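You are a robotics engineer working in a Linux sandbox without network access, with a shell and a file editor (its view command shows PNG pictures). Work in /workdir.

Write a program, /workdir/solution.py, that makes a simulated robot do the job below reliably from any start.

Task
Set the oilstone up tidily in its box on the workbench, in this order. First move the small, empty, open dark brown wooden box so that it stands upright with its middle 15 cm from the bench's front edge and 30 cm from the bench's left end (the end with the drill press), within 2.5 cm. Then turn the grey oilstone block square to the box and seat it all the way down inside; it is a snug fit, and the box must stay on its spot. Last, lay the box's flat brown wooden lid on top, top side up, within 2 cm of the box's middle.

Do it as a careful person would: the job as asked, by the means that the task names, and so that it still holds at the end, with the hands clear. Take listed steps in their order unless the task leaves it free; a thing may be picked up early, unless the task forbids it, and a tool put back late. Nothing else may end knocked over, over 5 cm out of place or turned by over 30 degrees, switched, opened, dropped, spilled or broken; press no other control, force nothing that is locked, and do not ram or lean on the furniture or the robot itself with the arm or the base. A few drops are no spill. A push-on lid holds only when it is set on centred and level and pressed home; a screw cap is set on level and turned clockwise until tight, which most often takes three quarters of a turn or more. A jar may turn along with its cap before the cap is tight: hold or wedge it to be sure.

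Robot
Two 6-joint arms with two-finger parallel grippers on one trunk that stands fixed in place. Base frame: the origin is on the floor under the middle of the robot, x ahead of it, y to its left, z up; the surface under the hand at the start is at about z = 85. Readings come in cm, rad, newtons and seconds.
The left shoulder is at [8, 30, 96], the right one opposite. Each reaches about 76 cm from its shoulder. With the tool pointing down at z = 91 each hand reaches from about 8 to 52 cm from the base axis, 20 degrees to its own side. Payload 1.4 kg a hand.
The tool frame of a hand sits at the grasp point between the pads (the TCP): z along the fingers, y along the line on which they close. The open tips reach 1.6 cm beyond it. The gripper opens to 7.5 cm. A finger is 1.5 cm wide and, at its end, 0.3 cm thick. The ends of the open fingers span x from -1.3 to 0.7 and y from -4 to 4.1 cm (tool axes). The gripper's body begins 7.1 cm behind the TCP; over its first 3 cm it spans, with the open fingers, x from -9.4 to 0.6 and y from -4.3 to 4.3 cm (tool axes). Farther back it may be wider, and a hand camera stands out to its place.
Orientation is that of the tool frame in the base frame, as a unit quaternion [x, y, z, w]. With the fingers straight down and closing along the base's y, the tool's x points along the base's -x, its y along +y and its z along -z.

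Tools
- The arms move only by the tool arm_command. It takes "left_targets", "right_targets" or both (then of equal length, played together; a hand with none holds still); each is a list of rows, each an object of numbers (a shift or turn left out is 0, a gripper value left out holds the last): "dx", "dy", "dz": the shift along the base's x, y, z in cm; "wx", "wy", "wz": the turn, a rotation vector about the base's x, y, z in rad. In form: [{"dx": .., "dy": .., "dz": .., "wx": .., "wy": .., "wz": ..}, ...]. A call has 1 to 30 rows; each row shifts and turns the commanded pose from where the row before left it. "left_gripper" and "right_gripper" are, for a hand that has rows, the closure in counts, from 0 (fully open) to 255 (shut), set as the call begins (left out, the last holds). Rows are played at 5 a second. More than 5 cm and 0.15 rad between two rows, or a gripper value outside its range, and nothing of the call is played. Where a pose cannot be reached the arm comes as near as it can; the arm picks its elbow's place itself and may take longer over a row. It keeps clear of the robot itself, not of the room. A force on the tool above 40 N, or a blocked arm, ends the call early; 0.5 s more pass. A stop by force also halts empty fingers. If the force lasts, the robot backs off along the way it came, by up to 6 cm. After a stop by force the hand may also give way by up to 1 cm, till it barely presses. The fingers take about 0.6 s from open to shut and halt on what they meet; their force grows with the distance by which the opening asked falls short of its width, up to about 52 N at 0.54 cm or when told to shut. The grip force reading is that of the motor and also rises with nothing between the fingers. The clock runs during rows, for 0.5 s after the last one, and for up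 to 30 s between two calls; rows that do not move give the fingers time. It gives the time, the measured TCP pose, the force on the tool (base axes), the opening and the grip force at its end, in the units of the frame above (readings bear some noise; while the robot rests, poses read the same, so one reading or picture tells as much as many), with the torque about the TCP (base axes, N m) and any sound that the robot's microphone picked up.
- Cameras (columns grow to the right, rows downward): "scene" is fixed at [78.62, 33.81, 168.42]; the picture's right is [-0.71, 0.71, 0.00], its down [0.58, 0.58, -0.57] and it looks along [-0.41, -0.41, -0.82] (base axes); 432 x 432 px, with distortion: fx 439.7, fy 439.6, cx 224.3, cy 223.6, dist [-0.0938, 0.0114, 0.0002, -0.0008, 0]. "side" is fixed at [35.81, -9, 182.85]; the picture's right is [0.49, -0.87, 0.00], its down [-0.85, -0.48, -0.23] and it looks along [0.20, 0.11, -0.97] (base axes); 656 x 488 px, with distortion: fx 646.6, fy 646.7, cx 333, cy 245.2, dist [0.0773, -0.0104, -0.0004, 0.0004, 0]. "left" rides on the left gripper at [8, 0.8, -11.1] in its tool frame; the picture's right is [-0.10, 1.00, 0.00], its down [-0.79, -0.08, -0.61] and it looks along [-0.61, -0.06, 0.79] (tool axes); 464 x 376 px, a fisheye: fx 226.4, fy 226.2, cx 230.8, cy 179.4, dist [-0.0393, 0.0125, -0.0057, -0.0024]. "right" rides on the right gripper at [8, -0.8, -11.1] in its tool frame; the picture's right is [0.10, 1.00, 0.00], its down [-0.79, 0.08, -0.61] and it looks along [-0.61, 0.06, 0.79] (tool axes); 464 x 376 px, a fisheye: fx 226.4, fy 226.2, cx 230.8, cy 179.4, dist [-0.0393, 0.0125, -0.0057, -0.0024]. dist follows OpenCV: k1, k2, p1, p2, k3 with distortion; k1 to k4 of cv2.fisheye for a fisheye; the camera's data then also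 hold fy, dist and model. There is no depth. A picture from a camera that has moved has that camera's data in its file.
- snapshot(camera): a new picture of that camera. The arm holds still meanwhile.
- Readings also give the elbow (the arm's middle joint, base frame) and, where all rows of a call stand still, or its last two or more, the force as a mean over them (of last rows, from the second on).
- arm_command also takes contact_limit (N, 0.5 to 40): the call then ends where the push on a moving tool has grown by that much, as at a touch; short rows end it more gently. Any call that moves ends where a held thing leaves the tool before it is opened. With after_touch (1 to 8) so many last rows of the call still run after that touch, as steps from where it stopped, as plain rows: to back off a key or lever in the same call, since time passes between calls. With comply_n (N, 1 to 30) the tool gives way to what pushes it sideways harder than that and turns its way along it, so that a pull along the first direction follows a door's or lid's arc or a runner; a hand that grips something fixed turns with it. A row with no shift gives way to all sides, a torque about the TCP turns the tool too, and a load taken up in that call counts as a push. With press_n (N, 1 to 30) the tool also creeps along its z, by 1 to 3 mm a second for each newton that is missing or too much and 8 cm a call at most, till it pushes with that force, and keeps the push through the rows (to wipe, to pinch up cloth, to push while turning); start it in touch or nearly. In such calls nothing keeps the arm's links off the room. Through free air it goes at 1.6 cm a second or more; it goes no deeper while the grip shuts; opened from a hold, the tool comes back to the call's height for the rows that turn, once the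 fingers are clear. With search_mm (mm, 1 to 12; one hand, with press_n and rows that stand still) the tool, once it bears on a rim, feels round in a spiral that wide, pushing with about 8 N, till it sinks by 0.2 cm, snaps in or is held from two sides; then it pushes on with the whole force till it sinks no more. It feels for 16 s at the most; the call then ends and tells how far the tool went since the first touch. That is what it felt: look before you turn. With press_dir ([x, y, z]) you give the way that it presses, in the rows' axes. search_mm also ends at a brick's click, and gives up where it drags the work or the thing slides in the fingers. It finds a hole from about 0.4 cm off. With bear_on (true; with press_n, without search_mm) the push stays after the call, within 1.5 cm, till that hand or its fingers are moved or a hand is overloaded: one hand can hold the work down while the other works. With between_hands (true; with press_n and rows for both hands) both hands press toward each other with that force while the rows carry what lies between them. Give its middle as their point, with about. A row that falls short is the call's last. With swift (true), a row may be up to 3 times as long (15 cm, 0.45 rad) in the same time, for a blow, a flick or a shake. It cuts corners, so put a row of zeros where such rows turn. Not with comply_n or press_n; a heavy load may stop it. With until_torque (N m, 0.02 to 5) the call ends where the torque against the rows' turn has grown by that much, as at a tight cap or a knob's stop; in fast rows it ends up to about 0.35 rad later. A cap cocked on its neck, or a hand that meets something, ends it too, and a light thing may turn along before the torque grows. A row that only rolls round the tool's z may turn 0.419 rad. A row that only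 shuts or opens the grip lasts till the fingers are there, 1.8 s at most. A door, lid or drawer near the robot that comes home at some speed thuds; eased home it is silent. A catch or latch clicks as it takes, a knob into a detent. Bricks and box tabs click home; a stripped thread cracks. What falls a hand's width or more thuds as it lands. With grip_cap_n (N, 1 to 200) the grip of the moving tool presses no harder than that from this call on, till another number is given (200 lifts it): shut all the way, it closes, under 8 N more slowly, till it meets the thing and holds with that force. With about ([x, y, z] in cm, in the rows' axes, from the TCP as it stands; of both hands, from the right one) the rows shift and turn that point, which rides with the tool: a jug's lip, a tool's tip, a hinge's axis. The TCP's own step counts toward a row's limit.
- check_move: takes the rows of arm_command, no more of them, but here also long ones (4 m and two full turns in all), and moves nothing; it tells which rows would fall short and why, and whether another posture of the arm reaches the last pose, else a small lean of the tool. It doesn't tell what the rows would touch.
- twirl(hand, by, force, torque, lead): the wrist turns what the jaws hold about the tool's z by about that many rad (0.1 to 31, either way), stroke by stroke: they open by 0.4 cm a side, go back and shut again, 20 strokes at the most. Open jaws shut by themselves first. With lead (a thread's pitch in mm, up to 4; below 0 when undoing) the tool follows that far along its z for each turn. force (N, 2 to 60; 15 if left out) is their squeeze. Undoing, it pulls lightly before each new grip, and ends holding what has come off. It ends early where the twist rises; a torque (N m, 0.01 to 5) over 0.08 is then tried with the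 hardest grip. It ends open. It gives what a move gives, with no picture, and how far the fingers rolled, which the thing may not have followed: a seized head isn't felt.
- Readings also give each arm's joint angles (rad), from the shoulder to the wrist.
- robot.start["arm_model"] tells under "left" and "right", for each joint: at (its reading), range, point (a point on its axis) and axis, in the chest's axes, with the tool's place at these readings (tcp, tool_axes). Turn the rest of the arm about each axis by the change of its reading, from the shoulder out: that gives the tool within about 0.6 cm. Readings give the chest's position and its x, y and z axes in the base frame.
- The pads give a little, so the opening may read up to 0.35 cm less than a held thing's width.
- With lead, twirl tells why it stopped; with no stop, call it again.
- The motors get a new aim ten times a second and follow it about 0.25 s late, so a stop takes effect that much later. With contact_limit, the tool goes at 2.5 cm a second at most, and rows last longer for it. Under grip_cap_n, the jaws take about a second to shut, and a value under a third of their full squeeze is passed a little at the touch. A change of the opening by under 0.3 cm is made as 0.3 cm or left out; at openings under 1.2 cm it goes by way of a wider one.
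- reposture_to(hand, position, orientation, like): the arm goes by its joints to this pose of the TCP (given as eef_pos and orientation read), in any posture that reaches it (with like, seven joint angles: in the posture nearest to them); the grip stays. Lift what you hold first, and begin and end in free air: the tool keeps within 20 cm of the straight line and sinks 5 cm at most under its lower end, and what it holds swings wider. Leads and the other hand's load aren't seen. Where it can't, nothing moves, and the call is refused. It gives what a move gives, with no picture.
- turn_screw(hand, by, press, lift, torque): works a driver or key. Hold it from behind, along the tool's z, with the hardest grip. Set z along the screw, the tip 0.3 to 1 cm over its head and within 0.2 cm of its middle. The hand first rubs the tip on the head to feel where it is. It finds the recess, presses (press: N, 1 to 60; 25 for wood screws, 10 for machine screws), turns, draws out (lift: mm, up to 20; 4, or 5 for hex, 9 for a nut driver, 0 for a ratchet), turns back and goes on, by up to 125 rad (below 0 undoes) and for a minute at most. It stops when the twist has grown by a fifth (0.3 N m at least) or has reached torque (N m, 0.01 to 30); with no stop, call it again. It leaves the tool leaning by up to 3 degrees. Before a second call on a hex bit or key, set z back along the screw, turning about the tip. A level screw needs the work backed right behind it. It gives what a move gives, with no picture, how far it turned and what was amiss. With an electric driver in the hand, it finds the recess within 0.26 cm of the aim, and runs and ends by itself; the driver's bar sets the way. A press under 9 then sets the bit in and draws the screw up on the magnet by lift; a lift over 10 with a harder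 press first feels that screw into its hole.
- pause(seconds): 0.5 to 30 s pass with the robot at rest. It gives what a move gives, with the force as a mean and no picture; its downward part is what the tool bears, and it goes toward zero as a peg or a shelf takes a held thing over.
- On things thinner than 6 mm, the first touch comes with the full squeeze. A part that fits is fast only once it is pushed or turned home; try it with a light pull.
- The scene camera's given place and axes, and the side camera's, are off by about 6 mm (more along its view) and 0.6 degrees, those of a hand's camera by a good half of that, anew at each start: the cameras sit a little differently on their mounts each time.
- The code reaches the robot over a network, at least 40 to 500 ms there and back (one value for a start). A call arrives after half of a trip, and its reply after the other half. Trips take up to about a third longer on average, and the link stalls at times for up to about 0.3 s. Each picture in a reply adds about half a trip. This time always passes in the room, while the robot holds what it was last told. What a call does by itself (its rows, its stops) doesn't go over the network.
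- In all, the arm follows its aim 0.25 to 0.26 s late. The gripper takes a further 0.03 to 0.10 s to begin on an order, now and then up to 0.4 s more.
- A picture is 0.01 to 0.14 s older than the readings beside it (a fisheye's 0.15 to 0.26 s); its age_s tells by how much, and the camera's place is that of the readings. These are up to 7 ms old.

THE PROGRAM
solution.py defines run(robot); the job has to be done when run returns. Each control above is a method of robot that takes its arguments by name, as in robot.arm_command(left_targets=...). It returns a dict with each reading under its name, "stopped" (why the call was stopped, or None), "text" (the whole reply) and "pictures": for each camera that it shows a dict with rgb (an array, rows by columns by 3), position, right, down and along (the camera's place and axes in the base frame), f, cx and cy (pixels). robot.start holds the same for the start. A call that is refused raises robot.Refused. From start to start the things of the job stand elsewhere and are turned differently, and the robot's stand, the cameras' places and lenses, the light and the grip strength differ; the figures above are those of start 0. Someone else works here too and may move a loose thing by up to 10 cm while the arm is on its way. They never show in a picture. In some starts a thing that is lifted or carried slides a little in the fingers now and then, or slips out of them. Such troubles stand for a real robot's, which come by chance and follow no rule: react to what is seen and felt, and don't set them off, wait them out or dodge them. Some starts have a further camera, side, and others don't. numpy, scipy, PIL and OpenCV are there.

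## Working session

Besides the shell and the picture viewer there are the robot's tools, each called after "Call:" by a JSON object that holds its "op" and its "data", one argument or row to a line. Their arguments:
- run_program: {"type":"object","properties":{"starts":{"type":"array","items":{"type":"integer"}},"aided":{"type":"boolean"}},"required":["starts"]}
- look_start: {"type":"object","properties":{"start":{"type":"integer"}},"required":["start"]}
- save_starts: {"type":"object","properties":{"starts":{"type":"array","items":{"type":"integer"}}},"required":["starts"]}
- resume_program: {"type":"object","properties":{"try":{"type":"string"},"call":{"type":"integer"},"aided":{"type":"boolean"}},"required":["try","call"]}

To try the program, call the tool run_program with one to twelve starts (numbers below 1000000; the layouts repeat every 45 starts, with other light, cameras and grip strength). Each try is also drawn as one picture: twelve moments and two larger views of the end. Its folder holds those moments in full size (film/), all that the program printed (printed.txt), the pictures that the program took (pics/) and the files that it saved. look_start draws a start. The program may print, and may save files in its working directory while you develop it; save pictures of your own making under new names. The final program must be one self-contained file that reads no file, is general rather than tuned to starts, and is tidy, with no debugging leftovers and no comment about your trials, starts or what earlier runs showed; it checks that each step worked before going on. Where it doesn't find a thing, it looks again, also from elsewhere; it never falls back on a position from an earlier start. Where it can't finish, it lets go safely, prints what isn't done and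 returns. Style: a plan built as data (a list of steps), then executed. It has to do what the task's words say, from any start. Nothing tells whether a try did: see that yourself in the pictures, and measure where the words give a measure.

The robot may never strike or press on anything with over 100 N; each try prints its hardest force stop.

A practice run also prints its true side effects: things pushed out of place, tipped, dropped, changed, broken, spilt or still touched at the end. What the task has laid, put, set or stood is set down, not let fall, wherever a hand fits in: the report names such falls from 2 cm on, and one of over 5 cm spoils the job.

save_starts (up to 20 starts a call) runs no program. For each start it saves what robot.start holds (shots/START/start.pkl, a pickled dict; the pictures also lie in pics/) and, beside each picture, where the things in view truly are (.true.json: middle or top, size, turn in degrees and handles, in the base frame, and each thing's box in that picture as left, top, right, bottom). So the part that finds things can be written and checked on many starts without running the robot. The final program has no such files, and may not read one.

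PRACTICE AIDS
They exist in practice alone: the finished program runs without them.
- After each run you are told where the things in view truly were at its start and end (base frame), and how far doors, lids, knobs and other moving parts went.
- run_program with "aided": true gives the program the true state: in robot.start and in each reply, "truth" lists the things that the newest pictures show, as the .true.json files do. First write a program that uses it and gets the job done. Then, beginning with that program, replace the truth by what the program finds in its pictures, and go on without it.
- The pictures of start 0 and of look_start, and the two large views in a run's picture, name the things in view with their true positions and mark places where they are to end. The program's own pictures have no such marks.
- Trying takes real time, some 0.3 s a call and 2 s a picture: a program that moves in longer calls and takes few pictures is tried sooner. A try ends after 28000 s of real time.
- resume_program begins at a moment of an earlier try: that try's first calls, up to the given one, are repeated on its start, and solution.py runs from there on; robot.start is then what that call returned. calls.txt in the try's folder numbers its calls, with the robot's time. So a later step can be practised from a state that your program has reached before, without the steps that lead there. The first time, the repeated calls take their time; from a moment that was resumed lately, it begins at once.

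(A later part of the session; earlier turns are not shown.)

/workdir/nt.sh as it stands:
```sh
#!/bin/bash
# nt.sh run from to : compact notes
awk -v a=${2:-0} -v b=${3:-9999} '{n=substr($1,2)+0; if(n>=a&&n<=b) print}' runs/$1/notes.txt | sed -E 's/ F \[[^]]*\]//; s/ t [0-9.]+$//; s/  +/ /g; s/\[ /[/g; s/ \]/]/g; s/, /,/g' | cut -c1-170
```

```bash
cd /workdir && cat > ns.sh <<'EOF'
#!/bin/bash
# ns.sh run from to : very compact notes
./nt.sh $1 $2 $3 | grep -v -e ' cmd ' -e miss -e REPORT -e LOAD -e LOWER ${4:+-e "$4"} | cut -c1-150 | awk '/snap/{s=$0; sub(/^[^ ]* snap [a-z]* /,"",s); if(s==p) next; p=s} {print}'
EOF
chmod +x ns.sh; ./ns.sh 024_start18 50 150 SEATED; echo ...; ./ns.sh 024_start18 285 330 SEATED
```

```text
[52] snap left box:[54.7,3.8,86.3],-1,t0 stone:[54.7,11.8,89.9],177,t3 lid:[56.6,-38.9,85.5],-150,t0
[52] SIGHT left box sc 0.68 d [0.41 -0.1 0.15] rot [-0.2 0.1 2.1] off [-0.48 0.77 -0.35] slant [-0. 0.8 -0.]
[55] snap left box:[54.7,3.8,86.3],-1,t0 stone:[54.0,4.8,90.8],180,t9 lid:[56.6,-38.9,85.5],-150,t0
[55] SIGHT left box sc 0.71 d [-0.2 0.11 -0.03] rot [-0.4 -1.3 -0.3] off [-0.09 0.61 -0.29] slant [0.3 2.1 0.]
[56] FAULT drop stone [-1.21 -0.23 4.81] y-0.1 l10.1
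[57] SETBACK the stone has left the fingers
[64] snap left box:[55.3,3.9,86.3],2,t0 stone:[56.0,4.1,88.0],-178,t36 lid:[56.6,-38.9,85.5],-150,t0
[64] SIGHT left walls sc 0.61 d [0.61 0.24 -0.18] rot [0.2 1. 2.8] off [-0.89 0.4 -0.15] slant [0.2 1.1 0.]
[66] SIGHT left walls sc 0.77 d [-0.21 -0.08 0.09] rot [-0.8 -0.2 1.9] off [-0.64 0.34 -0.24] slant [0.9 1.3 0.]
[69] SIGHT left walls sc 0.63 d [-0.1 -0.17 -0.36] rot [0.3 0.8 2.] off [-0.69 0.56 0.1] slant [0.7 0.5 0.]
[69] NEAR stone [56.13 4.22 87.14] y-178.0 l35.3 mid [55.38 4.17 88.2] ok False cpu 7.4
[69] PICK stone left cost 8.5 tilt 60 twist 31 slack 13.7 -> twist 3 slack 13.5 lost 0.4 [46.64 15.22 85.] y157.5 l0.0
[71] SIGHT left stone sc 0.39 d [-1.32 0.16 2.56] rot [2.4 -2. 6.5] off [-0.69 0.56 0.1] slant [0.7 0.5 0.]
[71] SETBACK the stone is not where it was
[73] SIGHT left walls sc 0.64 d [0.22 0.27 0.16] rot [0.7 0.4 2.7] off [-0.98 0.41 -0.08] slant [-0. 0. 0.]
[75] SIGHT left walls sc 0.75 d [-0.15 -0.08 0.15] rot [-0.6 -0.4 2.2] off [-0.77 0.39 -0.22] slant [0.6 0.4 0.]
[77] SIGHT left walls sc 0.60 d [0.15 -0.11 -0.78] rot [-1.6 -2.2 1.1] off [-0.47 0.18 0.64] slant [2.1 2.6 0.]
[77] NEAR stone [56.15 4.21 87.48] y-178.3 l33.7 mid [55.43 4.14 88.56] ok False cpu 7.4
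[77] PICK stone right cost 4.4 tilt 59 twist 33 slack 9.0 -> twist 2 slack 6.0 lost 0.8 [52.8 -8.86 85.] y-157.5 l0.0
[80] SIGHT right stone sc 0.67 d [0.77 -0.05 -1.] rot [-1.3 -0.5 -0.6] off [-0.67 -0.29 1.04] slant [1.2 0.4 0.8]
[82] SIGHT right stone sc 0.57 d [0.36 -0.48 0.08] rot [-0. 0.2 -1.5] off [-1.04 0.08 0.95] slant [1.9 0.3 1.3]
[84] SIGHT right stone sc 0.49 d [0.03 -0.05 0.06] rot [0.2 0. 0.9] off [-1.07 0.19 0.89] slant [1.4 0.2 0.9]
[94] snap left box:[55.3,3.9,86.3],2,t0 stone:[56.0,4.0,88.0],-178,t36 lid:[56.6,-38.9,85.5],-150,t0
[94] SIGHT left walls sc 0.63 d [0.93 -0.67 0.09] rot [-1. -1.3 1.5] off [-0.7 0.5 -0.] slant [1. 1.3 0.]
[96] SIGHT left walls sc 0.77 d [-0.05 0.15 0.25] rot [0.7 -0.5 2.6] off [-0.56 0.48 -0.23] slant [0.2 1.8 -0.]
[98] SIGHT left walls sc 0.65 d [-0.02 0.02 -0.37] rot [-0.1 0.9 2.5] off [-0.73 0.43 0.12] slant [0.4 0.9 -0.]
[98] NEAR stone [56.15 4.17 87.12] y-177.7 l34.9 mid [55.41 4.14 88.18] ok False cpu 6.9
[98] PICK stone right cost 8.3 tilt 60 twist 33 slack 9.2 -> twist 2 slack 6.0 lost 0.7 [52.8 -8.86 85.] y-157.5 l0.0
[101] SIGHT right stone sc 0.38 d [-3.47 -0.53 0.08] rot [3.7 -0.1 -6.6] off [0. 0. 0.] slant [0. 0. 0.]
[101] SETBACK the stone is not where it was
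[104] SIGHT left walls sc 0.63 d [0.92 -0.68 0.11] rot [-0.4 -0.2 2.] off [-0.89 0.61 -0.09] slant [0.4 0.2 0.]
[106] SIGHT left walls sc 0.75 d [-0.11 0.2 0.18] rot [0.1 -0.5 2.4] off [-0.7 0.42 -0.26] slant [0.3 0.7 -0.]
[108] SIGHT left walls sc 0.58 d [0.18 -0.18 -0.9] rot [-2.2 -2. 1.2] off [-0.45 0.15 0.74] slant [2.5 2.7 0.]
[108] NEAR stone [56.15 4.19 87.58] y-178.6 l33.8 mid [55.43 4.12 88.66] ok False cpu 7.7
[108] PICK stone left cost 5.5 tilt 59 twist 31 slack 12.6 -> twist 3 slack 13.5 lost 0.0 [46.64 15.22 85.] y157.5 l0.0
[110] SIGHT left stone sc 0.43 d [-0.86 -0.09 2.2] rot [1.8 0.7 3.4] off [-0.45 0.15 0.74] slant [2.5 2.7 0.]
[110] SETBACK the stone is not where it was
[112] SIGHT left walls sc 0.57 d [3.91 -2.92 0.16] rot [-10. -2.7 -8.8] off [-0.45 0.15 0.74] slant [2.5 2.7 0.]
[114] SIGHT left walls sc 0.69 d [4.03 -0.03 1.09] rot [4.2 -2.4 4.] off [-4.14 0.83 -0.14] slant [-1.8 5. -0.1]
[116] SIGHT left walls sc 0.49 d [-2.7 -2.65 -0.54] rot [-1.4 3.4 1.6] off [-2.12 3.19 0.52] slant [-0.3 1.6 -0.1]
[116] NEAR stone None cpu 3.5
[120] SURVEY spot [54.97 3.11] box: [55.35 4.21 85.] y-178.7 l0.0 stone: [71.49 -42.57 85.] y20.1 l0.0 lid: [56.38 -39.03 85.] y29.3 l0.0
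[120] PICK stone right cost 33.6 tilt 55 twist 31 slack 1.3 -> twist 33 slack 1.4 lost 0.7 [55.5 4.36 88.39] y1.3 l11.3
[123] SIGHT right stone sc 0.53 d [3.81 -1.63 -0.75] rot [1.4 -2.3 -2.4] off [0. 0. 0.] slant [0. 0. 0.]
[123] SETBACK the stone is not where it was
[126] SIGHT left walls sc 0.61 d [0.42 -0.89 0.14] rot [0.1 -0.8 1.2] off [-0.28 0.9 -0.11] slant [-0.1 0.8 0.]
[128] SIGHT left walls sc 0.77 d [-0.13 0.17 0.17] rot [-0.3 -0.5 1.4] off [-0.06 0.68 -0.27] slant [0.2 1.4 0.]
[131] SIGHT left walls sc 0.56 d [0.12 -0.31 -0.86] rot [-2.5 -1.9 -0.2] off [0.17 0.53 0.69] slant [2.7 3.2 0.]
[131] NEAR stone [56.35 4.75 87.78] y-88.3 l35.0 mid [55.6 4.72 88.84] ok False cpu 5.7
[131] PICK stone right cost 3.5 tilt 60 twist 34 slack 8.4 -> twist 5 slack 11.4 lost 0.7 [46.3 -8.77 85.] y-67.5 l0.0
[134] SIGHT right stone sc 0.44 d [-0.42 -0.46 0.65] rot [6.9 0.6 4.] off [0. 0. 0.] slant [0. 0. 0.]
[134] SETBACK the stone is not where it was
[137] SIGHT left walls sc 0.62 d [0.45 -0.91 0.13] rot [0.6 -0.9 1.5] off [-0.29 1.01 -0.12] slant [-0.6 0.9 0.]
[139] SIGHT left walls sc 0.77 d [-0.11 0.19 0.11] rot [-0.9 -0.4 1.5] off [-0.11 0.67 -0.22] slant [0.3 1.3 0.]
[141] SIGHT left walls sc 0.62 d [-0.03 0.01 -0.26] rot [-0.2 -0.7 1.4] off [0.06 0.63 0.06] slant [0.4 2. 0.]
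[141] NEAR stone [56.73 4.42 87.05] y-177.6 l34.3 mid [56. 4.38 88.12] ok False cpu 5.9
[141] PICK stone left cost 17.3 tilt 59 twist 30 slack 13.0 -> twist 3 slack 13.5 lost 0.0 [46.64 15.22 85.] y157.5 l0.0
[143] SIGHT left stone sc 0.40 d [-1.44 -0.04 2.44] rot [2.6 -0.9 5.7] off [0.06 0.63 0.06] slant [0.4 2. 0.]
[143] SETBACK the stone is not where it was
[145] SIGHT left walls sc 0.65 d [0.24 0.04 0.11] rot [-0.3 0.4 1.1] off [-0.24 0.53 -0.06] slant [0.7 1.7 0.]
[147] SIGHT left walls sc 0.73 d [-0.17 -0.08 0.22] rot [-0.4 -0.7 0.9] off [0.05 0.56 -0.27] slant [1.1 2.3 0.]
[149] SIGHT left walls sc 0.61 d [0.13 -0.12 -0.93] rot [-1.6 -0.2 0.1] off [-0.03 0.34 0.71] slant [2.7 2.6 0.]
[149] NEAR stone [56.62 4.44 87.56] y-178.6 l33.3 mid [55.91 4.36 88.64] ok False cpu 5.6
[149] PICK stone right cost 11.7 tilt 58 twist 33 slack 8.4 -> twist 5 slack 11.4 lost 0.7 [46.3 -8.77 85.] y-157.5 l0.0
...
[285] snap left box:[54.8,3.2,86.3],2,t0 stone:[54.9,3.1,86.8],-178,t0 lid:[56.6,-38.9,85.5],-150,t0
[287] SURVEY spot [54.97 3.11] lid: [56.37 -39.03 85.] y29.3 l0.0 filled: [54.91 3.26 85.] y-178.7 l0.0
[287] PICK lid right cost 4.3 tilt 40 twist 40 slack 10.0 -> twist 33 slack 2.6 lost 0.3 [54.91 3.26 87.7] y1.3 l0.0
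[289] SIGHT right lid sc 0.75 d [0.34 0.33 -0.36] rot [0.6 1.9 -0.3] off [-0.66 -0.23 0.25] slant [-0.6 -1.9 0.]
[291] SIGHT right lid sc 0.77 d [-0.05 0.18 0.05] rot [0.1 0.2 0.3] off [-0.64 -0.4 0.2] slant [-0.7 -2.1 -0.]
[293] SIGHT right lid sc 0.78 d [0.01 0. -0.19] rot [0. -0. 0.1] off [-0.64 -0.4 0.39] slant [-0.7 -2. 0.]
[298] snap right box:[54.8,3.2,86.3],2,t0 stone:[54.9,3.1,86.8],-178,t0 lid:[56.1,-38.9,87.8],-150,t1
[305] snap right box:[54.8,3.2,86.3],2,t0 stone:[54.9,3.1,86.8],-178,t0 lid:[55.4,-4.2,89.3],-179,t1
[305] SIGHT right filled sc 0.72 d [-0.28 -0.59 0.18] rot [0.5 -1.3 -0.6] off [-0.24 0.23 0.27] slant [-1.2 -0.8 0.]
[309] snap right box:[54.8,3.2,86.3],2,t0 stone:[54.9,3.1,86.8],-178,t0 lid:[54.3,3.2,90.0],-179,t1
[309] SIGHT right filled sc 0.73 d [-0.03 -0.03 0.] rot [-0.4 0.2 0.3] off [-0.23 0.22 0.27] slant [-0.8 -1. 0.]
[310] FAULT drop lid [0.96 1.29 5.18] y-0.6 l1.0
[311] SETBACK the lid has left the fingers
[315] SETBACK the right hand does not get where it should
```

```bash
cd /workdir && ./ns.sh 024_start21 50 190 SEATED; echo ...; ./ns.sh 024_start21 320 340
```

```text
[50] snap left box:[55.7,7.8,86.3],149,t0 stone:[54.1,7.2,90.5],-31,t11 lid:[49.6,-9.0,85.5],163,t0
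[50] SIGHT left box sc 0.57 d [-0.09 0.21 0.07] rot [-0.9 -0.3 -0.2] off [-0.34 -1.65 0.17] slant [1.3 -1.1 -0.]
[51] FAULT drop stone [0.67 -0.59 4.22] y0.8 l11.5
[52] SETBACK the stone has left the fingers
[58] snap left box:[55.7,7.9,86.3],149,t0 stone:[54.9,8.7,89.0],-30,t0 lid:[49.6,-9.0,85.5],163,t0
[58] SIGHT left walls sc 0.76 d [0.03 0.23 -0.] rot [-0.1 -0.4 0.2] off [-0.29 -1.9 0.19] slant [1.4 -0.7 -0.]
[60] SIGHT left walls sc 0.70 d [0.12 0.12 -0.21] rot [0. 0.3 0.3] off [-0.47 -2.01 0.39] slant [1.4 -1. -0.]
[63] SIGHT left walls sc 0.68 d [0.5 -2.14 0.31] rot [0. 1.4 0.7] off [-1.19 0.12 0.04] slant [1.4 -2.3 0.]
[63] NEAR stone None cpu 7.7
[73] SURVEY spot [54.74 6.25] box: [56.28 8.91 85.] y148.7 l0.0 stone: [72.48 -2.12 85.] y-177.8 l0.0 lid: [49.56 -10.58 85.] y163.1 l0.0
[73] PICK box left cost 0.9 tilt 35 twist 9 slack 7.3 -> twist 4 slack 7.7 lost 1.7 [54.74 6.25 85.] y150.0 l0.0
[76] SIGHT left box sc 0.46 d [1.03 -2.31 0.3] rot [-2.5 -0.1 0.3] off [-1.01 1.85 -0.09] slant [2.5 0.1 0.]
[78] SIGHT left box sc 0.41 d [-0.37 0.39 1.1] rot [0.2 -2.1 2.8] off [-0.44 1.49 -1.13] slant [2.2 2.2 -0.]
[80] SIGHT left box sc 0.40 d [0.07 0.29 0.36] rot [0. -0.4 0.5] off [-0.47 1.2 -1.48] slant [2.2 2.6 -0.1]
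[88] snap left box:[55.6,7.9,86.3],149,t0 stone:[54.8,8.6,89.0],-30,t0 lid:[49.6,-9.0,85.5],163,t0
[88] SIGHT left walls sc 0.78 d [-1.52 0.42 -1.83] rot [0.2 0.9 -2.3] off [0.86 0.83 0.34] slant [2. 1.7 -0.]
[91] SIGHT left walls sc 0.74 d [0.22 0.32 -0.09] rot [0.5 1.7 -2.5] off [0.34 0.61 0.36] slant [1.4 0. -0.]
[93] SIGHT left walls sc 0.65 d [0.66 -2.13 0.15] rot [0.3 1.1 -2.3] off [-0.52 2.8 0.15] slant [1. -1.1 -0.]
[93] NEAR stone None cpu 6.0
[102] SURVEY spot [54.74 6.25] box: [56.19 8.84 85.] y148.7 l0.0 stone: [71.29 -38.07 85.] y28.8 l0.0 lid: [49.63 -10.56 85.] y163.2 l0.0
[102] PICK box left cost 0.7 tilt 30 twist 8 slack 5.2 -> twist 4 slack 5.5 lost 1.2 [54.74 6.25 85.] y150.0 l0.0
[105] SIGHT left box sc 0.49 d [0.87 -2.14 0.19] rot [-2.7 0.6 -0.3] off [-0.98 1.62 -0.04] slant [2.7 -0.6 0.]
[107] SIGHT left box sc 0.47 d [-0.07 -0.05 0.9] rot [1.9 1.1 1.3] off [-1.03 1.86 -1.02] slant [0.8 -1.7 0.]
[109] SIGHT left box sc 0.48 d [-0.17 0.29 0.08] rot [0. -0.3 0.2] off [-0.84 1.57 -1.09] slant [0.8 -1.4 0.]
[114] snap left box:[55.3,8.1,88.9],150,t0 stone:[54.4,8.8,91.6],-30,t0 lid:[49.6,-9.0,85.5],163,t0
[116] snap left box:[53.2,5.7,88.1],149,t1 stone:[52.4,6.4,90.8],-31,t1 lid:[49.6,-9.0,85.5],163,t0
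[126] snap left box:[54.0,5.1,86.3],149,t0 stone:[53.2,5.8,89.0],-31,t0 lid:[49.6,-9.0,85.5],163,t0
[126] SIGHT left walls sc 0.77 d [-1.02 0.25 -1.33] rot [-0.1 0.1 -0.8] off [0.17 1.3 0.23] slant [0.9 -1.5 0.]
[129] SIGHT left walls sc 0.73 d [0.08 0.33 -0.07] rot [-0.2 0.1 -0.3] off [0.08 0.93 0.3] slant [1.1 -1.6 0.]
[132] SIGHT left walls sc 0.63 d [0.34 -2.32 0.21] rot [-0. 2.7 -1.8] off [-0.74 3.26 0.01] slant [1.1 -4.3 0.1]
[132] NEAR stone None cpu 5.7
[142] SURVEY spot [54.74 6.25] box: [55.83 7.48 85.] y149.7 l0.0 stone: [51.57 3.91 85.] y150.4 l0.0 lid: [49.55 -10.59 85.] y163.1 l0.0
[142] PICK stone right cost 2.1 tilt 35 twist 24 slack 4.3 -> twist 8 slack 11.3 lost 0.8 [46.26 0.22 85.] y135.0 l0.0
[144] SIGHT right stone sc 0.81 d [1.25 2.26 2.79] rot [2.7 2. -1.7] off [-1.55 -1.84 -2.61] slant [-2.7 -1.9 0.]
[146] SIGHT right stone sc 0.80 d [-0.1 0.02 0.19] rot [0.2 0.3 0.2] off [-1.49 -1.84 -2.79] slant [-2.9 -2.2 -0.]
[150] SIGHT right stone sc 0.79 d [0.03 -0.02 0.1] rot [-0. -0.1 0.] off [-1.51 -1.82 -2.89] slant [-2.9 -2.1 -0.]
[154] snap right box:[54.1,5.1,86.3],149,t0 stone:[52.8,5.4,91.6],-30,t0 lid:[49.6,-9.0,85.5],163,t0
[158] snap right box:[54.1,5.1,86.3],149,t0 stone:[46.8,1.2,91.4],-44,t1 lid:[49.6,-9.0,85.5],163,t0
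[166] SETBACK nothing is felt under the hand
[172] snap right box:[54.1,5.1,86.3],149,t0 stone:[52.5,5.1,91.0],-30,t0 lid:[49.6,-9.0,85.5],163,t0
[186] snap left box:[54.1,5.1,86.3],149,t0 stone:[52.9,5.6,89.0],-30,t0 lid:[49.6,-9.0,85.5],163,t0
[186] SIGHT left walls sc 0.70 d [-0.65 -3.95 -0.08] rot [-0.4 2.3 0.2] off [0.25 3.86 0.08] slant [0.5 -2.3 0.]
[188] SIGHT left walls sc 0.75 d [-1.04 1.61 -0.19] rot [0.2 -0.2 -0.2] off [1.32 2.3 0.29] slant [0.2 -2.1 0.]
...
[323] snap left box:[55.0,8.4,86.3],152,t0 stone:[55.0,8.3,86.8],-28,t0 lid:[51.5,1.6,89.6],152,t1
[323] SIGHT left filled sc 0.66 d [-0.13 -0.15 -0.17] rot [-0.3 -1.1 -0.6] off [-0.46 -2. 0.07] slant [1.4 -0.6 -0.]
[325] snap left box:[55.0,8.4,86.3],152,t0 stone:[55.0,8.3,86.8],-28,t0 lid:[54.3,8.8,89.7],151,t1
[325] SIGHT left filled sc 0.63 d [0.03 -0.03 -0.16] rot [0.5 0.3 1.5] off [-0.54 -1.91 0.22] slant [0.9 -0.9 -0.]
[327] snap left box:[55.0,8.4,86.3],152,t0 stone:[55.0,8.3,86.8],-28,t0 lid:[54.8,8.8,89.1],153,t3
[327] SIGHT left filled sc 0.62 d [-0.08 -0.21 0.02] rot [-0.1 -0. 0.1] off [-0.45 -1.71 0.2] slant [1. -0.9 -0.]
[328] FAULT drop lid [-1.84 -0.14 3.8] y-0.2 l2.9
[329] SETBACK the lid has left the fingers
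[335] snap left box:[55.0,8.4,86.3],152,t0 stone:[55.0,8.3,86.8],-28,t0 lid:[57.0,7.6,88.6],150,t8
[335] SEATED lid True whole 0.49 part 0.56 [-1.38 0.02 2.6] y1.9 l3.8 far 0.5 tint [-0.54 -0.37 -0.04] under 0.76 [1.14 -0.33 2.95] l5
[338] SURVEY spot [54.74 6.25] closed: [55.42 6.39 85.] y151.5 l0.0
```

```bash
cd /workdir && ls && wc -l src/*.py && cat build.sh && cat src/a_head.py src/b_view.py
```

```text
build.sh
dbg.py
dev
e1.py
e2.py
edit.py
ev.py
kin.py
lt.sh
mock.py
ns.sh
nt.sh
pics
runs
shots
solution.py
src
start0
t1.py
t10.py
t11.py
t12.py
t13.py
t14.py
t15.py
t16.py
t17.py
t18.py
t19.py
t2.py
t20.py
t21.py
t22.py
t23.py
t24.py
t25.py
t26.py
t27.py
t28.py
t29.py
t3.py
t30.py
t31.py
t32.py
t33.py
t34.py
t35.py
t36.py
t37.py
t38.py
t4.py
t5.py
t6.py
t7.py
t8.py
t9.py
util.py
v
  100 src/a_head.py
   79 src/b_view.py
  228 src/c_fit.py
  103 src/d_map.py
  292 src/e_arm.py
  104 src/f_plan.py
  181 src/g_bench.py
  306 src/h_job.py
 1393 total
#!/bin/bash
# build.sh final | dev [run:call ...]
cd /workdir
cat src/[a-h]_*.py > solution.py
if [ "$1" = dev ]; then
  shift
  cat dev/z_dev.py dev/fault.py >> solution.py
  echo "RESUME = [(a.split(':')[0], int(a.split(':')[1])) for a in '$*'.split()]" >> solution.py
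fi
python3 -c "import solution" && wc -l solution.py
"""Set the oilstone up in its box: the box onto its spot, the stone into the box, the lid on top.

The fixed cameras give a rough map of the bench. Near a part, its wire model is fitted to the picture
of the hand's camera, which gives the part's place and also how far the hand truly leans and sags.
Lengths are in cm and angles in rad, in the robot's base frame.
"""
from collections import namedtuple
from contextlib import suppress
from copy import copy
from itertools import product

import cv2
import numpy as np
from scipy import ndimage
from scipy.spatial.transform import Rotation

DEG = np.pi / 180
BENCH_Z = 85.0
FROM_FRONT, FROM_LEFT = 15.0, 30.0
SIZE = {"box": (6.0, 6.4, 2.7), "stone": (4.8, 5.2, 2.6), "lid": (6.1, 6.5, 1.1),
        "filled": (6.0, 6.4, 3.1), "closed": (6.1, 6.5, 3.8)}
WALL = 0.5
OPENING = 7.5
FINGER_BACK = ((0.2, 1.21), (0.43, 0.11), (0.58, -0.99), (1.0, -2.19), (1.58, -3.49), (2.09, -4.79))
FINGER_FAR_EDGE = ((-1.39, 0.61), (-2.22, -0.59), (-3.01, -1.89), (-3.88, -3.19))
HANDS = ("left", "right")
UP = np.array([0.0, 0.0, 1.0])


class Setback(Exception):
    """A step went wrong in a way that a fresh look and another attempt may put right."""


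# ---------------------------------------------------------------- poses

def rotation(vector):
    return Rotation.from_rotvec(vector).as_matrix()


def rotvec(matrix):
    return Rotation.from_matrix(matrix).as_rotvec()


def wrap(angle, period=2 * np.pi):
    return (angle + period / 2) % period - period / 2


class Pose:
    """A rigid placement. A part's frame lies in the middle of its underside, x along its short side."""

    def __init__(self, p=(0, 0, 0), R=None):
        self.p = np.array(p, float)
        self.R = np.eye(3) if R is None else np.array(R, float)

    @staticmethod
    def flat(x, y, yaw, z=BENCH_Z):
        return Pose((x, y, z), rotation(yaw * UP))

    def __matmul__(self, other):
        return Pose(self.p + self.R @ other.p, self.R @ other.R)

    def inverse(self):
        return Pose(-self.R.T @ self.p, self.R.T)

    def apply(self, points):
        return np.asarray(points) @ self.R.T + self.p

    def moved(self, shift, turn=(0, 0, 0)):
        return Pose(self.p + shift, rotation(turn) @ self.R)

    def raised(self, height):
        return self.moved(height * UP)

    def spun(self, angle):
        return Pose(self.p, self.R @ rotation(angle * UP))

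    def way_to(self, other):
        """The motion that leads to another pose: a shift, then a turn."""
        return np.r_[other.p - self.p, rotvec(other.R @ self.R.T)]

    def toward(self, other, share):
        return self.moved(*np.split(share * self.way_to(other), 2))

    @property
    def xy(self):
        return self.p[:2]

    @property
    def yaw(self):
        return np.arctan2(self.R[1, 0] - self.R[0, 1], self.R[0, 0] + self.R[1, 1])

    @property
    def lean(self):
        return np.arccos(np.clip(self.R[2, 2], -1, 1))


def distance(a, b):
    return float(np.linalg.norm(np.asarray(a) - b))


# ---------------------------------------------------------------- pictures

class View:
    """A picture with its camera's lens and pose."""

    def __init__(self, picture):
        axes = np.column_stack([picture["right"], picture["down"], picture["along"]])
        self.pose = Pose(picture["position"], Rotation.from_matrix(axes).as_matrix())
        self.focal = np.array([picture["f"], picture.get("fy", picture["f"])])
        self.centre = np.array([picture["cx"], picture["cy"]])
        self.dist = np.array(picture.get("dist", np.zeros(5)), float)
        self.fisheye = picture.get("model") == "fisheye"
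        self.rgb = np.asarray(picture["rgb"], np.float32)
        self.covers = []
        self._gradients, self._edge_maps = {}, {}

    def covered(self, covers):
        """The same view with more things known to stand in the way."""
        view = copy(self)
        view.covers = self.covers + covers
        return view

    def project(self, points):
        """Pixels of points, and whether they lie within the picture."""
        x, y, z = np.moveaxis((np.asarray(points) - self.pose.p) @ self.pose.R, -1, 0)
        k = self.dist
        if self.fisheye:
            r = np.hypot(x, y) + 1e-9
            angle = np.arctan2(r, z)
            a2 = np.minimum(angle, 1.2) ** 2
            scale = angle * (1 + a2 * (k[0] + a2 * (k[1] + a2 * (k[2] + a2 * k[3])))) / r
            u, v, ahead = x * scale, y * scale, angle < 1.04
        else:
            x, y = x / np.maximum(z, 1e-3), y / np.maximum(z, 1e-3)
            r2 = np.minimum(x * x + y * y, 1.5)
            scale = 1 + r2 * (k[0] + r2 * (k[1] + r2 * k[4]))
            u = x * scale + 2 * k[2] * x * y + k[3] * (r2 + 2 * x * x)
            v = y * scale + 2 * k[3] * x * y + k[2] * (r2 + 2 * y * y)
            ahead = r2 < 1.5
        pixels = np.stack([u, v], -1) * self.focal + self.centre
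        limit = np.array(self.rgb.shape[1::-1]) - 3
        return pixels, ahead & ((pixels > 2) & (pixels < limit)).all(-1)

    def colours(self, points):
        pixels, inside = self.project(points)
        return sample(self.rgb, pixels), inside

    def gradients(self, blur):
        """The slopes of brightness and of two hues across and down the picture, relative to the local brightness."""
        if blur not in self._gradients:
            mix = np.array([[0.3, 0.59, 0.11], [1.1, -0.2, -0.9], [0.9, -1.4, 0.5]], np.float32)
            image = self.rgb @ mix.T
            level = cv2.GaussianBlur(image[..., 0], (0, 0), 6)[..., None] + 20
            image = cv2.GaussianBlur(image, (0, 0), blur)
            self._gradients[blur] = [np.gradient(image, axis=a) / level for a in (1, 0)]
        return self._gradients[blur]

    def edge_maps(self, blur):
        """For eight directions, how clearly each pixel lies on an edge that faces that way."""
        if blur not in self._edge_maps:
            across, down = self.gradients(blur)
            maps = [saturated(0.7 * np.linalg.norm(across * np.cos(a) + down * np.sin(a), axis=-1))
                    for a in np.arange(8) * np.pi / 8]
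            self._edge_maps[blur] = [np.float32(maps[k] - 0.5 * maps[k - 4]) for k in range(8)]
        return self._edge_maps[blur]


def saturated(strength):
    return strength ** 2 / (strength ** 2 + 0.03 ** 2)


def sample(image, pixels):
    """An image's values at any array of sub-pixel places."""
    flat = np.asarray(pixels, np.float32).reshape(-1, 2)
    padded = np.pad(flat, ((0, -len(flat) % 256), (0, 0))).reshape(-1, 256, 2)
    values = cv2.remap(image, padded, None, cv2.INTER_LINEAR, borderMode=cv2.BORDER_REPLICATE)
    return values.reshape(-1, image.shape[2])[:len(flat)].reshape(*np.shape(pixels)[:-1], -1)
```

```bash
cd /workdir && cat src/c_fit.py src/d_map.py
```

```text
# ---------------------------------------------------------------- fitting wire models

Solid = namedtuple("Solid", "normals offsets")
Trace = namedtuple("Trace", "index pixels normals expected weights")
Fit = namedtuple("Fit", "pose spread score")


def block(low, high):
    return Solid(np.vstack([np.eye(3), -np.eye(3)]), np.r_[high, -np.asarray(low)])


def hidden(points, eye, covers):
    """Which points lie, for the eye, behind any of the covers, which are pairs of a pose and a convex solid."""
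    result = np.zeros(points.shape[:-1], bool)
    for pose, solid in covers:
        normals = solid.normals @ pose.R.T
        room = solid.offsets - (points - pose.p) @ normals.T
        rate = (eye - points) @ normals.T
        cut = room / np.where(np.abs(rate) < 1e-9, 1e-9, rate)
        enter = np.where(rate < -1e-9, cut, 0).max(-1)
        leave = np.where(rate < -1e-9, 1, cut).min(-1)
        result |= np.maximum(enter, 0) < np.minimum(leave, 1)
    return result


class Wire:
    """A thing's edges in short pieces.

    An edge is given by its two ends, the normals of its two faces and its sort: an "outer" one can stand out
    against the bench, a "hollow" one is where two faces meet in a groove.
    """

    def __init__(self, edges, solids):
        self.solids = solids
        points, faces, sorts = [], [], []
        for start, end, first, second, sort in edges:
            count = max(1, round(distance(start, end) / 1.3))
            steps = np.linspace(0.06, 0.94, 5 * count).reshape(count, 5, 1)
            points += list(start + steps * (np.asarray(end) - start))
            faces += [(first, second)] * count
            sorts += [sort] * count
        self.points, self.faces, self.sorts = np.array(points), np.array(faces, float), np.array(sorts)

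    def trace(self, view, pose, with_covers=True):
        """The pieces in sight: their pixels, their normals there and the change of colour due across them.

        From close by, the outline weighs more than the edges within it, which are often faint.
        """
        points, faces = pose.apply(self.points), self.faces @ pose.R.T
        middles, eye = points[:, 2], view.pose.p
        rays = (eye - middles) / np.linalg.norm(eye - middles, axis=1, keepdims=True)
        facing = np.einsum("nfi,ni->nf", faces, rays)
        pixels, inside = view.project(points)
        covers = [(pose, solid) for solid in self.solids]
        lifted = points[:, ::2] + 0.02 * faces.sum(1)[:, None]
        shown = inside.all(1) & ~hidden(lifted, eye, covers).any(1) & (facing > 0.03).any(1)
        if with_covers:
            shown &= ~hidden(lifted, eye, view.covers).any(1)
        along = pixels[:, -1] - pixels[:, 0]
        length = np.linalg.norm(along, axis=1, keepdims=True) + 1e-9
        normals = along[:, ::-1] * (1, -1) / length
        outward = np.sign(((view.project(middles + 0.05 * faces.sum(1))[0] - pixels[:, 2]) * normals).sum(1))
        inward = np.where(self.sorts == "hollow", 0.05, -0.05)[:, None] * faces[:, 1]
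        first_side = np.sign(((view.project(middles + inward)[0] - pixels[:, 2]) * normals).sum(1))
        crease = (facing > 0).all(1)
        expected = np.where(crease[:, None], np.outer(first_side * (faces[:, 0, 2] > 0.8), (1, 0, 0)),
                            np.outer(outward * (self.sorts == "outer"), (1, 1, 0)))
        index = np.flatnonzero(shown & (length[:, 0] > 1.5))
        weights = np.where(view.fisheye & (crease | (self.sorts != "outer")), 0.5, 1.0)
        return Trace(index, pixels[index], normals[index], expected[index], weights[index])


def part_shape(kind, base=0.0):
    """The edges and solids of a part whose underside lies at height base."""
    bevel = 0.0 if kind == "stone" else 0.03
    a, b = SIZE[kind][0] / 2 - bevel, SIZE[kind][1] / 2 - bevel
    foot, top, wall = base + bevel, base + SIZE[kind][2] - bevel, WALL - 2 * bevel

    def ring(inset, z, face, sort):
        sign = 1 if sort == "outer" else -1
        for side in (1, -1):
            x, y = side * (a - inset), side * (b - inset)
            yield (x, -y, z), (x, y, z), face, (sign * side, 0, 0), sort
            yield (-x, y, z), (x, y, z), face, (0, sign * side, 0), sort

    edges = [*ring(0, top, UP, "outer"), *ring(0, foot, -UP, "outer")]
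    edges += [((i * a, j * b, foot), (i * a, j * b, top), (i, 0, 0), (0, j, 0), "outer")
              for i, j in product((1, -1), repeat=2)]
    if kind != "box":
        return edges, [block((-a, -b, foot), (a, b, top))]
    edges += [*ring(wall, top, UP, "inner"), *ring(wall, WALL, UP, "hollow")]
    return edges, [block((-a, -b, foot), (a, b, WALL)),
                   block((-a, -b, foot), (wall - a, b, top)), block((a - wall, -b, foot), (a, b, top)),
                   block((-a, -b, foot), (a, wall - b, top)), block((-a, b - wall, foot), (a, b, top))]


def filled_box_shape():
    """The box with the stone seated in it."""
    (box_edges, box_solids), (stone_edges, stone_solids) = part_shape("box"), part_shape("stone", WALL)
    edges = [edge for edge in box_edges if edge[4] == "outer"]
    edges += [(*edge[:4], "inner") for edge in stone_edges[:4]]
    return edges, box_solids + stone_solids


def box_walls_shape():
    """The foot and the upright edges of the box, which look the same whatever lies in or on it."""
    edges, solids = part_shape("box")
    return edges[4:12], solids


def open_fingers_wire(opening):
    """The outlines of the two fingers as a hand's camera sees them, in the tool frame."""
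    edges = []
    for side in (1, -1):
        face = side * opening / 2
        back = [(0.7, face + side * thick, z) for thick, z in FINGER_BACK]
        far = [(x, face, z) for x, z in FINGER_FAR_EDGE]
        edges += [(a, b, (1, 0, 0), (0, side, 0), "outer") for a, b in zip(back, back[1:])]
        edges += [(a, b, (0, -side, 0), (-0.8, 0, 0.6), "outer") for a, b in zip(far, far[1:])]
        edges.append(((0.7, face - side * 0.05, 1.31), (0.7, face + side * 0.15, 1.31), (1, 0, 0), UP, "outer"))
    return Wire(edges, [])


def gripper_solids(opening):
    """Generous hulls of the two fingers and of the gripper's body, in the tool frame."""
    fingers = [Solid(np.array([(0, -side, 0), (1, 0, 0), (0, 0, 1), (0, 0, -1), (-1, 0, 0.65), (0, side, 0.32)]),
                     np.array([0.05 - opening / 2, 0.85, 1.75, 8.0, 2.0, opening / 2 + 0.75])) for side in (1, -1)]
    return fingers + [block((-9.4, -6, -20), (0.6, 6, -6.3))]


WIRES = {kind: Wire(*part_shape(kind)) for kind in ("box", "stone", "lid", "closed")}
WIRES.update(filled=Wire(*filled_box_shape()), walls=Wire(*box_walls_shape()))


def covers_of(kind, pose, margin=0.0):
    return [(pose, Solid(solid.normals, solid.offsets + margin)) for solid in WIRES[kind].solids]


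def spread_of(place, height, lean, yaw):
    """The covariance of a pose: of its shift, then of its turn."""
    return np.diag(np.square([place, place, height, lean, lean, yaw]))


def swing_about(pose, pivot, angle):
    """The covariance that a pose gets from an unknown turn about a point."""
    lever = np.vstack([np.cross(np.eye(3), pose.p - pivot).T, np.eye(3)])
    return angle ** 2 * lever @ lever.T


def edge_profiles(view, trace, offsets, blur):
    """For each piece, how much of an edge there is at these distances across it.

    From close by, a slope that lasts all the way across is a shadow's soft border and counts for little.
    """
    at = trace.pixels[:, None] + offsets[:, None, None] * trace.normals[:, None, None]
    slope = sum(sample(part, at).mean(2) * trace.normals[:, None, axis, None]
                for axis, part in enumerate(view.gradients(blur)))
    wrong_way = (slope * trace.expected[:, None]).sum(-1) < 0
    strength = np.linalg.norm(slope, axis=-1)
    strength -= 0.8 * view.fisheye * strength.min(1, keepdims=True)
    return strength * np.where(wrong_way, 0.4, 1.0)


def refine(view, wire, prior, spread, shift=None, widths=(3.0, 2.0, 1.3, 0.9, 0.7, 0.7)):
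    """Pull a wire onto the picture's edges. With shift, it is first carried that many pixels across the picture."""
    pose, stiffness = prior, np.linalg.inv(spread)
    for width in ([None] if shift is not None else []) + list(widths):
        trace = wire.trace(view, pose)
        if len(trace.index) < 5:
            return Fit(pose, spread, 0.0)
        local = wire.points[trace.index, 2]
        if width is None:
            peaks, worth = (trace.normals @ shift)[:, None], np.ones((len(local), 1))
        else:
            offsets = np.arange(-2.5 * width - 1, 2.5 * width + 1.01, 0.5)
            profile = edge_profiles(view, trace, offsets, 1.2 if width > 1.5 else 0.7)
            before, here, after = profile[:, :-2], profile[:, 1:-1], profile[:, 2:]
            peaks = offsets[1:-1] + 0.25 * (before - after) / np.minimum(before - 2 * here + after, -1e-9)
            worth = np.where((here >= before) & (here > after), saturated(here), 0)
            peaks = np.where(worth > 0, peaks, 0)
        for _ in range(3):
            points = pose.apply(local)
            pixels = view.project(points)[0]
            rate = np.stack([((view.project(points + step)[0] - pixels) * trace.normals).sum(1)
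                             for step in 0.01 * np.eye(3)], 1) / 0.01
            jacobian = np.hstack([rate, np.cross(points - pose.p, rate)])
            misses = peaks - ((pixels - trace.pixels[:, 2]) * trace.normals).sum(1)[:, None]
            match = worth if width is None else worth * np.exp(-0.5 * (misses / width) ** 2)
            share = match / (match.sum(1, keepdims=True) + 0.02)
            weight = trace.weights[:, None] * match * share / (0.5 * (width or 1.0)) ** 2
            strayed = prior.way_to(pose)
            information = stiffness + jacobian.T @ (weight.sum(1)[:, None] * jacobian)
            step = np.linalg.solve(information, jacobian.T @ (weight * misses).sum(1) - stiffness @ strayed)
            pose = pose.moved(step[:3], step[3:])
    return Fit(pose, np.linalg.inv(information), match.max(1) @ trace.weights / (trace.weights.sum() + 2))


def best_fits(view, wire, guesses, reach, keep=4):
    """Slide each guess, a pose with its covariance, over the picture by up to reach cm, and refine the best."""
    middle = guesses[0][0].p
    scale = view.focal[0] / distance(middle, view.pose.p)
    stride = 2 if scale > 8 else 1
    span = stride * int(np.ceil(reach * scale / stride))
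    contrast = [np.pad(layer, span + 1) for layer in view.edge_maps(1.2 if stride == 1 else 1.6)]
    found = []
    for pose, spread in guesses:
        trace = wire.trace(view, pose, with_covers=reach < 1.3)
        total = np.zeros((2 * span // stride + 1,) * 2, np.float32)
        bins = np.round(np.arctan2(trace.normals[:, 1], trace.normals[:, 0]) * 8 / np.pi).astype(int) % 8
        for k, weight, piece in zip(bins, trace.weights, np.round(trace.pixels[:, 1::2]).astype(int) + 1):
            for u, v in piece:
                total += weight * contrast[k][v:v + 2 * span + 1:stride, u:u + 2 * span + 1:stride]
        row, column = np.unravel_index(total.argmax(), total.shape)
        found.append((total.max() / (trace.weights.sum() + 2), pose, spread, np.array([column, row]) * stride - span))
    found.sort(key=lambda item: -item[0])
    return [refine(view, wire, pose, spread, shift=shift, widths=(2.0, 1.3, 0.9, 0.7, 0.7)[2 - stride:])
            for _, pose, spread, shift in found[:keep]]


def search(view, wire, guesses, reach, keep=4):
    return max(best_fits(view, wire, guesses, reach, keep), key=lambda fit: fit.score)


def best_way_round(view, wire, fit, spread):
    """A part is nearly square: try it a quarter turn round as well."""
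    return max(fit, refine(view, wire, fit.pose.spun(np.pi / 2), spread), key=lambda way: way.score)


# ---------------------------------------------------------------- the bench from afar

CELL = 0.25
GRID_X, GRID_Y = np.arange(20, 85, CELL), np.arange(-60, 62, CELL)


def tints(rgb):
    """Brightness, warmth (red over blue) and redness (red over green), as logarithms."""
    r, g, b = np.moveaxis(np.log(rgb + 4), -1, 0)
    return np.stack([g, r - b, r - g], -1)


class Overhead:
    """A view laid flat on the bench's plane."""

    def __init__(self, view):
        self.view = view
        x, y = np.meshgrid(GRID_X, GRID_Y, indexing="ij")
        points = np.stack([x, y, np.full_like(x, BENCH_Z)], -1)
        rgb, self.inside = view.colours(points)
        self.inside &= ~hidden(points, view.pose.p, view.covers)
        self.tints = tints(cv2.GaussianBlur(rgb, (0, 0), 0.8))
        lit = self.tints[self.inside & (self.tints[..., 0] > np.log(30))]
        self.wood = np.median(lit[lit[:, 1] >= np.percentile(lit[:, 1], 70)], 0) if len(lit) else np.zeros(3)
        self.paleness = np.clip((self.wood[1] - self.tints[..., 1]) / 0.35, -0.3, 1.2)

    def edge(self, origin, outward, length):
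        """How far from origin, going outward, the bench's top ends; looked for over that length to either side.

        Gives the distance and how clear the edge is, or None.
        """
        steps, sideways = np.arange(0, 50, CELL), np.arange(-length, length, 2 * CELL)
        xy = origin + steps[:, None, None] * outward + sideways[:, None] * outward[::-1] * (1, -1)
        cells = ((xy - (GRID_X[0], GRID_Y[0])) / CELL)[..., ::-1]
        layers = np.dstack([self.tints[..., 0] + 1.5 * self.tints[..., 1], self.paleness, self.inside])
        level, pale, inside = np.moveaxis(sample(np.float32(layers), cells), -1, 0)
        wooden, inside = pale < 0.6, inside > 0.99
        seen = inside[:-6] & inside[6:]
        drop = np.where(seen & wooden[:-6], level[1:-5] - level[5:-1], 0)
        count = np.maximum(seen.sum(1), 1)
        support, clearness = (drop > 0.15).sum(1) / count, np.clip(drop, 0, 0.8).sum(1) / count
        wood_beyond = np.array([(wooden & inside)[k + 20:k + 50].sum() / (inside[k + 20:k + 50].sum() + 30)
                                for k in range(len(drop))])
        good = (support > 0.55) & (count >= 8) & (wood_beyond < 0.5)
        peaks = np.flatnonzero(good & (clearness == ndimage.maximum_filter1d(clearness, 5)))
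        if not len(peaks):
            return None
        near = slice(max(peaks[0] - 2, 0), peaks[0] + 3)
        return np.average(steps[3:-3][near], weights=clearness[near] ** 2), clearness[peaks[0]]

    def front_edge(self):
        """A point on the bench's front edge and the direction into the bench, or None."""
        origin, found = np.array([65.0, 0.0]), []
        for angle in np.arange(-10, 10.1, 0.5) * DEG:
            inward = np.array([np.cos(angle), np.sin(angle)])
            edge = self.edge(origin, -inward, 25)
            if edge:
                found.append((edge[1], origin - edge[0] * inward, inward))
        best = max((clearness for clearness, _, _ in found), default=None)
        clear = [line for clearness, *line in found if clearness > 0.95 * best]
        return np.mean(clear, 0) if clear else None

    def corner(self, point, inward):
        """Where the front edge, given by a point and the direction into the bench, meets the left end, or None."""
        leftward = inward[::-1] * (-1, 1)
        edge = self.edge(point + 12 * inward + 10 * leftward, leftward, 11)
        return None if edge is None else point + (10 + edge[0]) * leftward

    def blobs(self, count):
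        """The places where a patch of about a part's size stands out from the wood around it."""
        darkness = np.clip((self.wood[0] - self.tints[..., 0]) / 0.7, 0, 1)
        odd = np.where(self.inside, np.maximum(self.paleness, 0.6 * self.paleness + 0.6 * darkness), 0.5)
        inner, near, wide = (cv2.blur(odd, (n, n)) for n in (15, 35, 51))
        stands_out = inner - (wide * 51 ** 2 - near * 35 ** 2) / (51 ** 2 - 35 ** 2)
        peaks = np.argwhere((stands_out == ndimage.maximum_filter(stands_out, 13)) & (stands_out > 0.2) & self.inside)
        peaks = sorted(peaks, key=lambda cell: -stands_out[tuple(cell)])
        return [(GRID_X[i], GRID_Y[j]) for i, j in peaks[:count]]

    def top_tints(self, kind, pose):
        """The tints in the middle of a part's top, compared with the bench's."""
        patch = [(x, y, SIZE[kind][2]) for x, y in product(np.linspace(-1.6, 1.6, 5), repeat=2)]
        return np.median(tints(self.view.colours(pose.apply(patch))[0]), 0) - self.wood

    def has_colour_of(self, kind, pose):
        bright, warmth, redness = self.top_tints(kind, pose)
        if kind in ("stone", "filled"):
            return -1.0 < bright < 0.4 and warmth < -0.25 and redness < -0.11
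        return -1.6 < bright < (0.0 if kind == "box" else 0.4) and warmth < -0.15 and -0.2 < redness < 0.08

    def candidates(self, kinds, spread):
        """All fits of these kinds of part to the blobs, as pairs of kind and fit."""
        fits, eye = [], self.view.pose.p
        for (x, y), kind in product(self.blobs(12), kinds):
            xy = np.array([x, y]) + (eye[:2] - (x, y)) * SIZE[kind][2] / 2 / (eye[2] - BENCH_Z)
            if self.has_colour_of(kind, Pose.flat(*xy, 0)):
                guesses = [(Pose.flat(*xy, yaw), spread) for yaw in np.arange(0, 180, 7.5) * DEG]
                fit = search(self.view, WIRES[kind], guesses, 2.2, keep=2)
                fit = best_way_round(self.view, WIRES[kind], fit, spread)
                if fit.score > 0.45 and self.has_colour_of(kind, fit.pose):
                    fits.append((kind, fit))
        return fits
```

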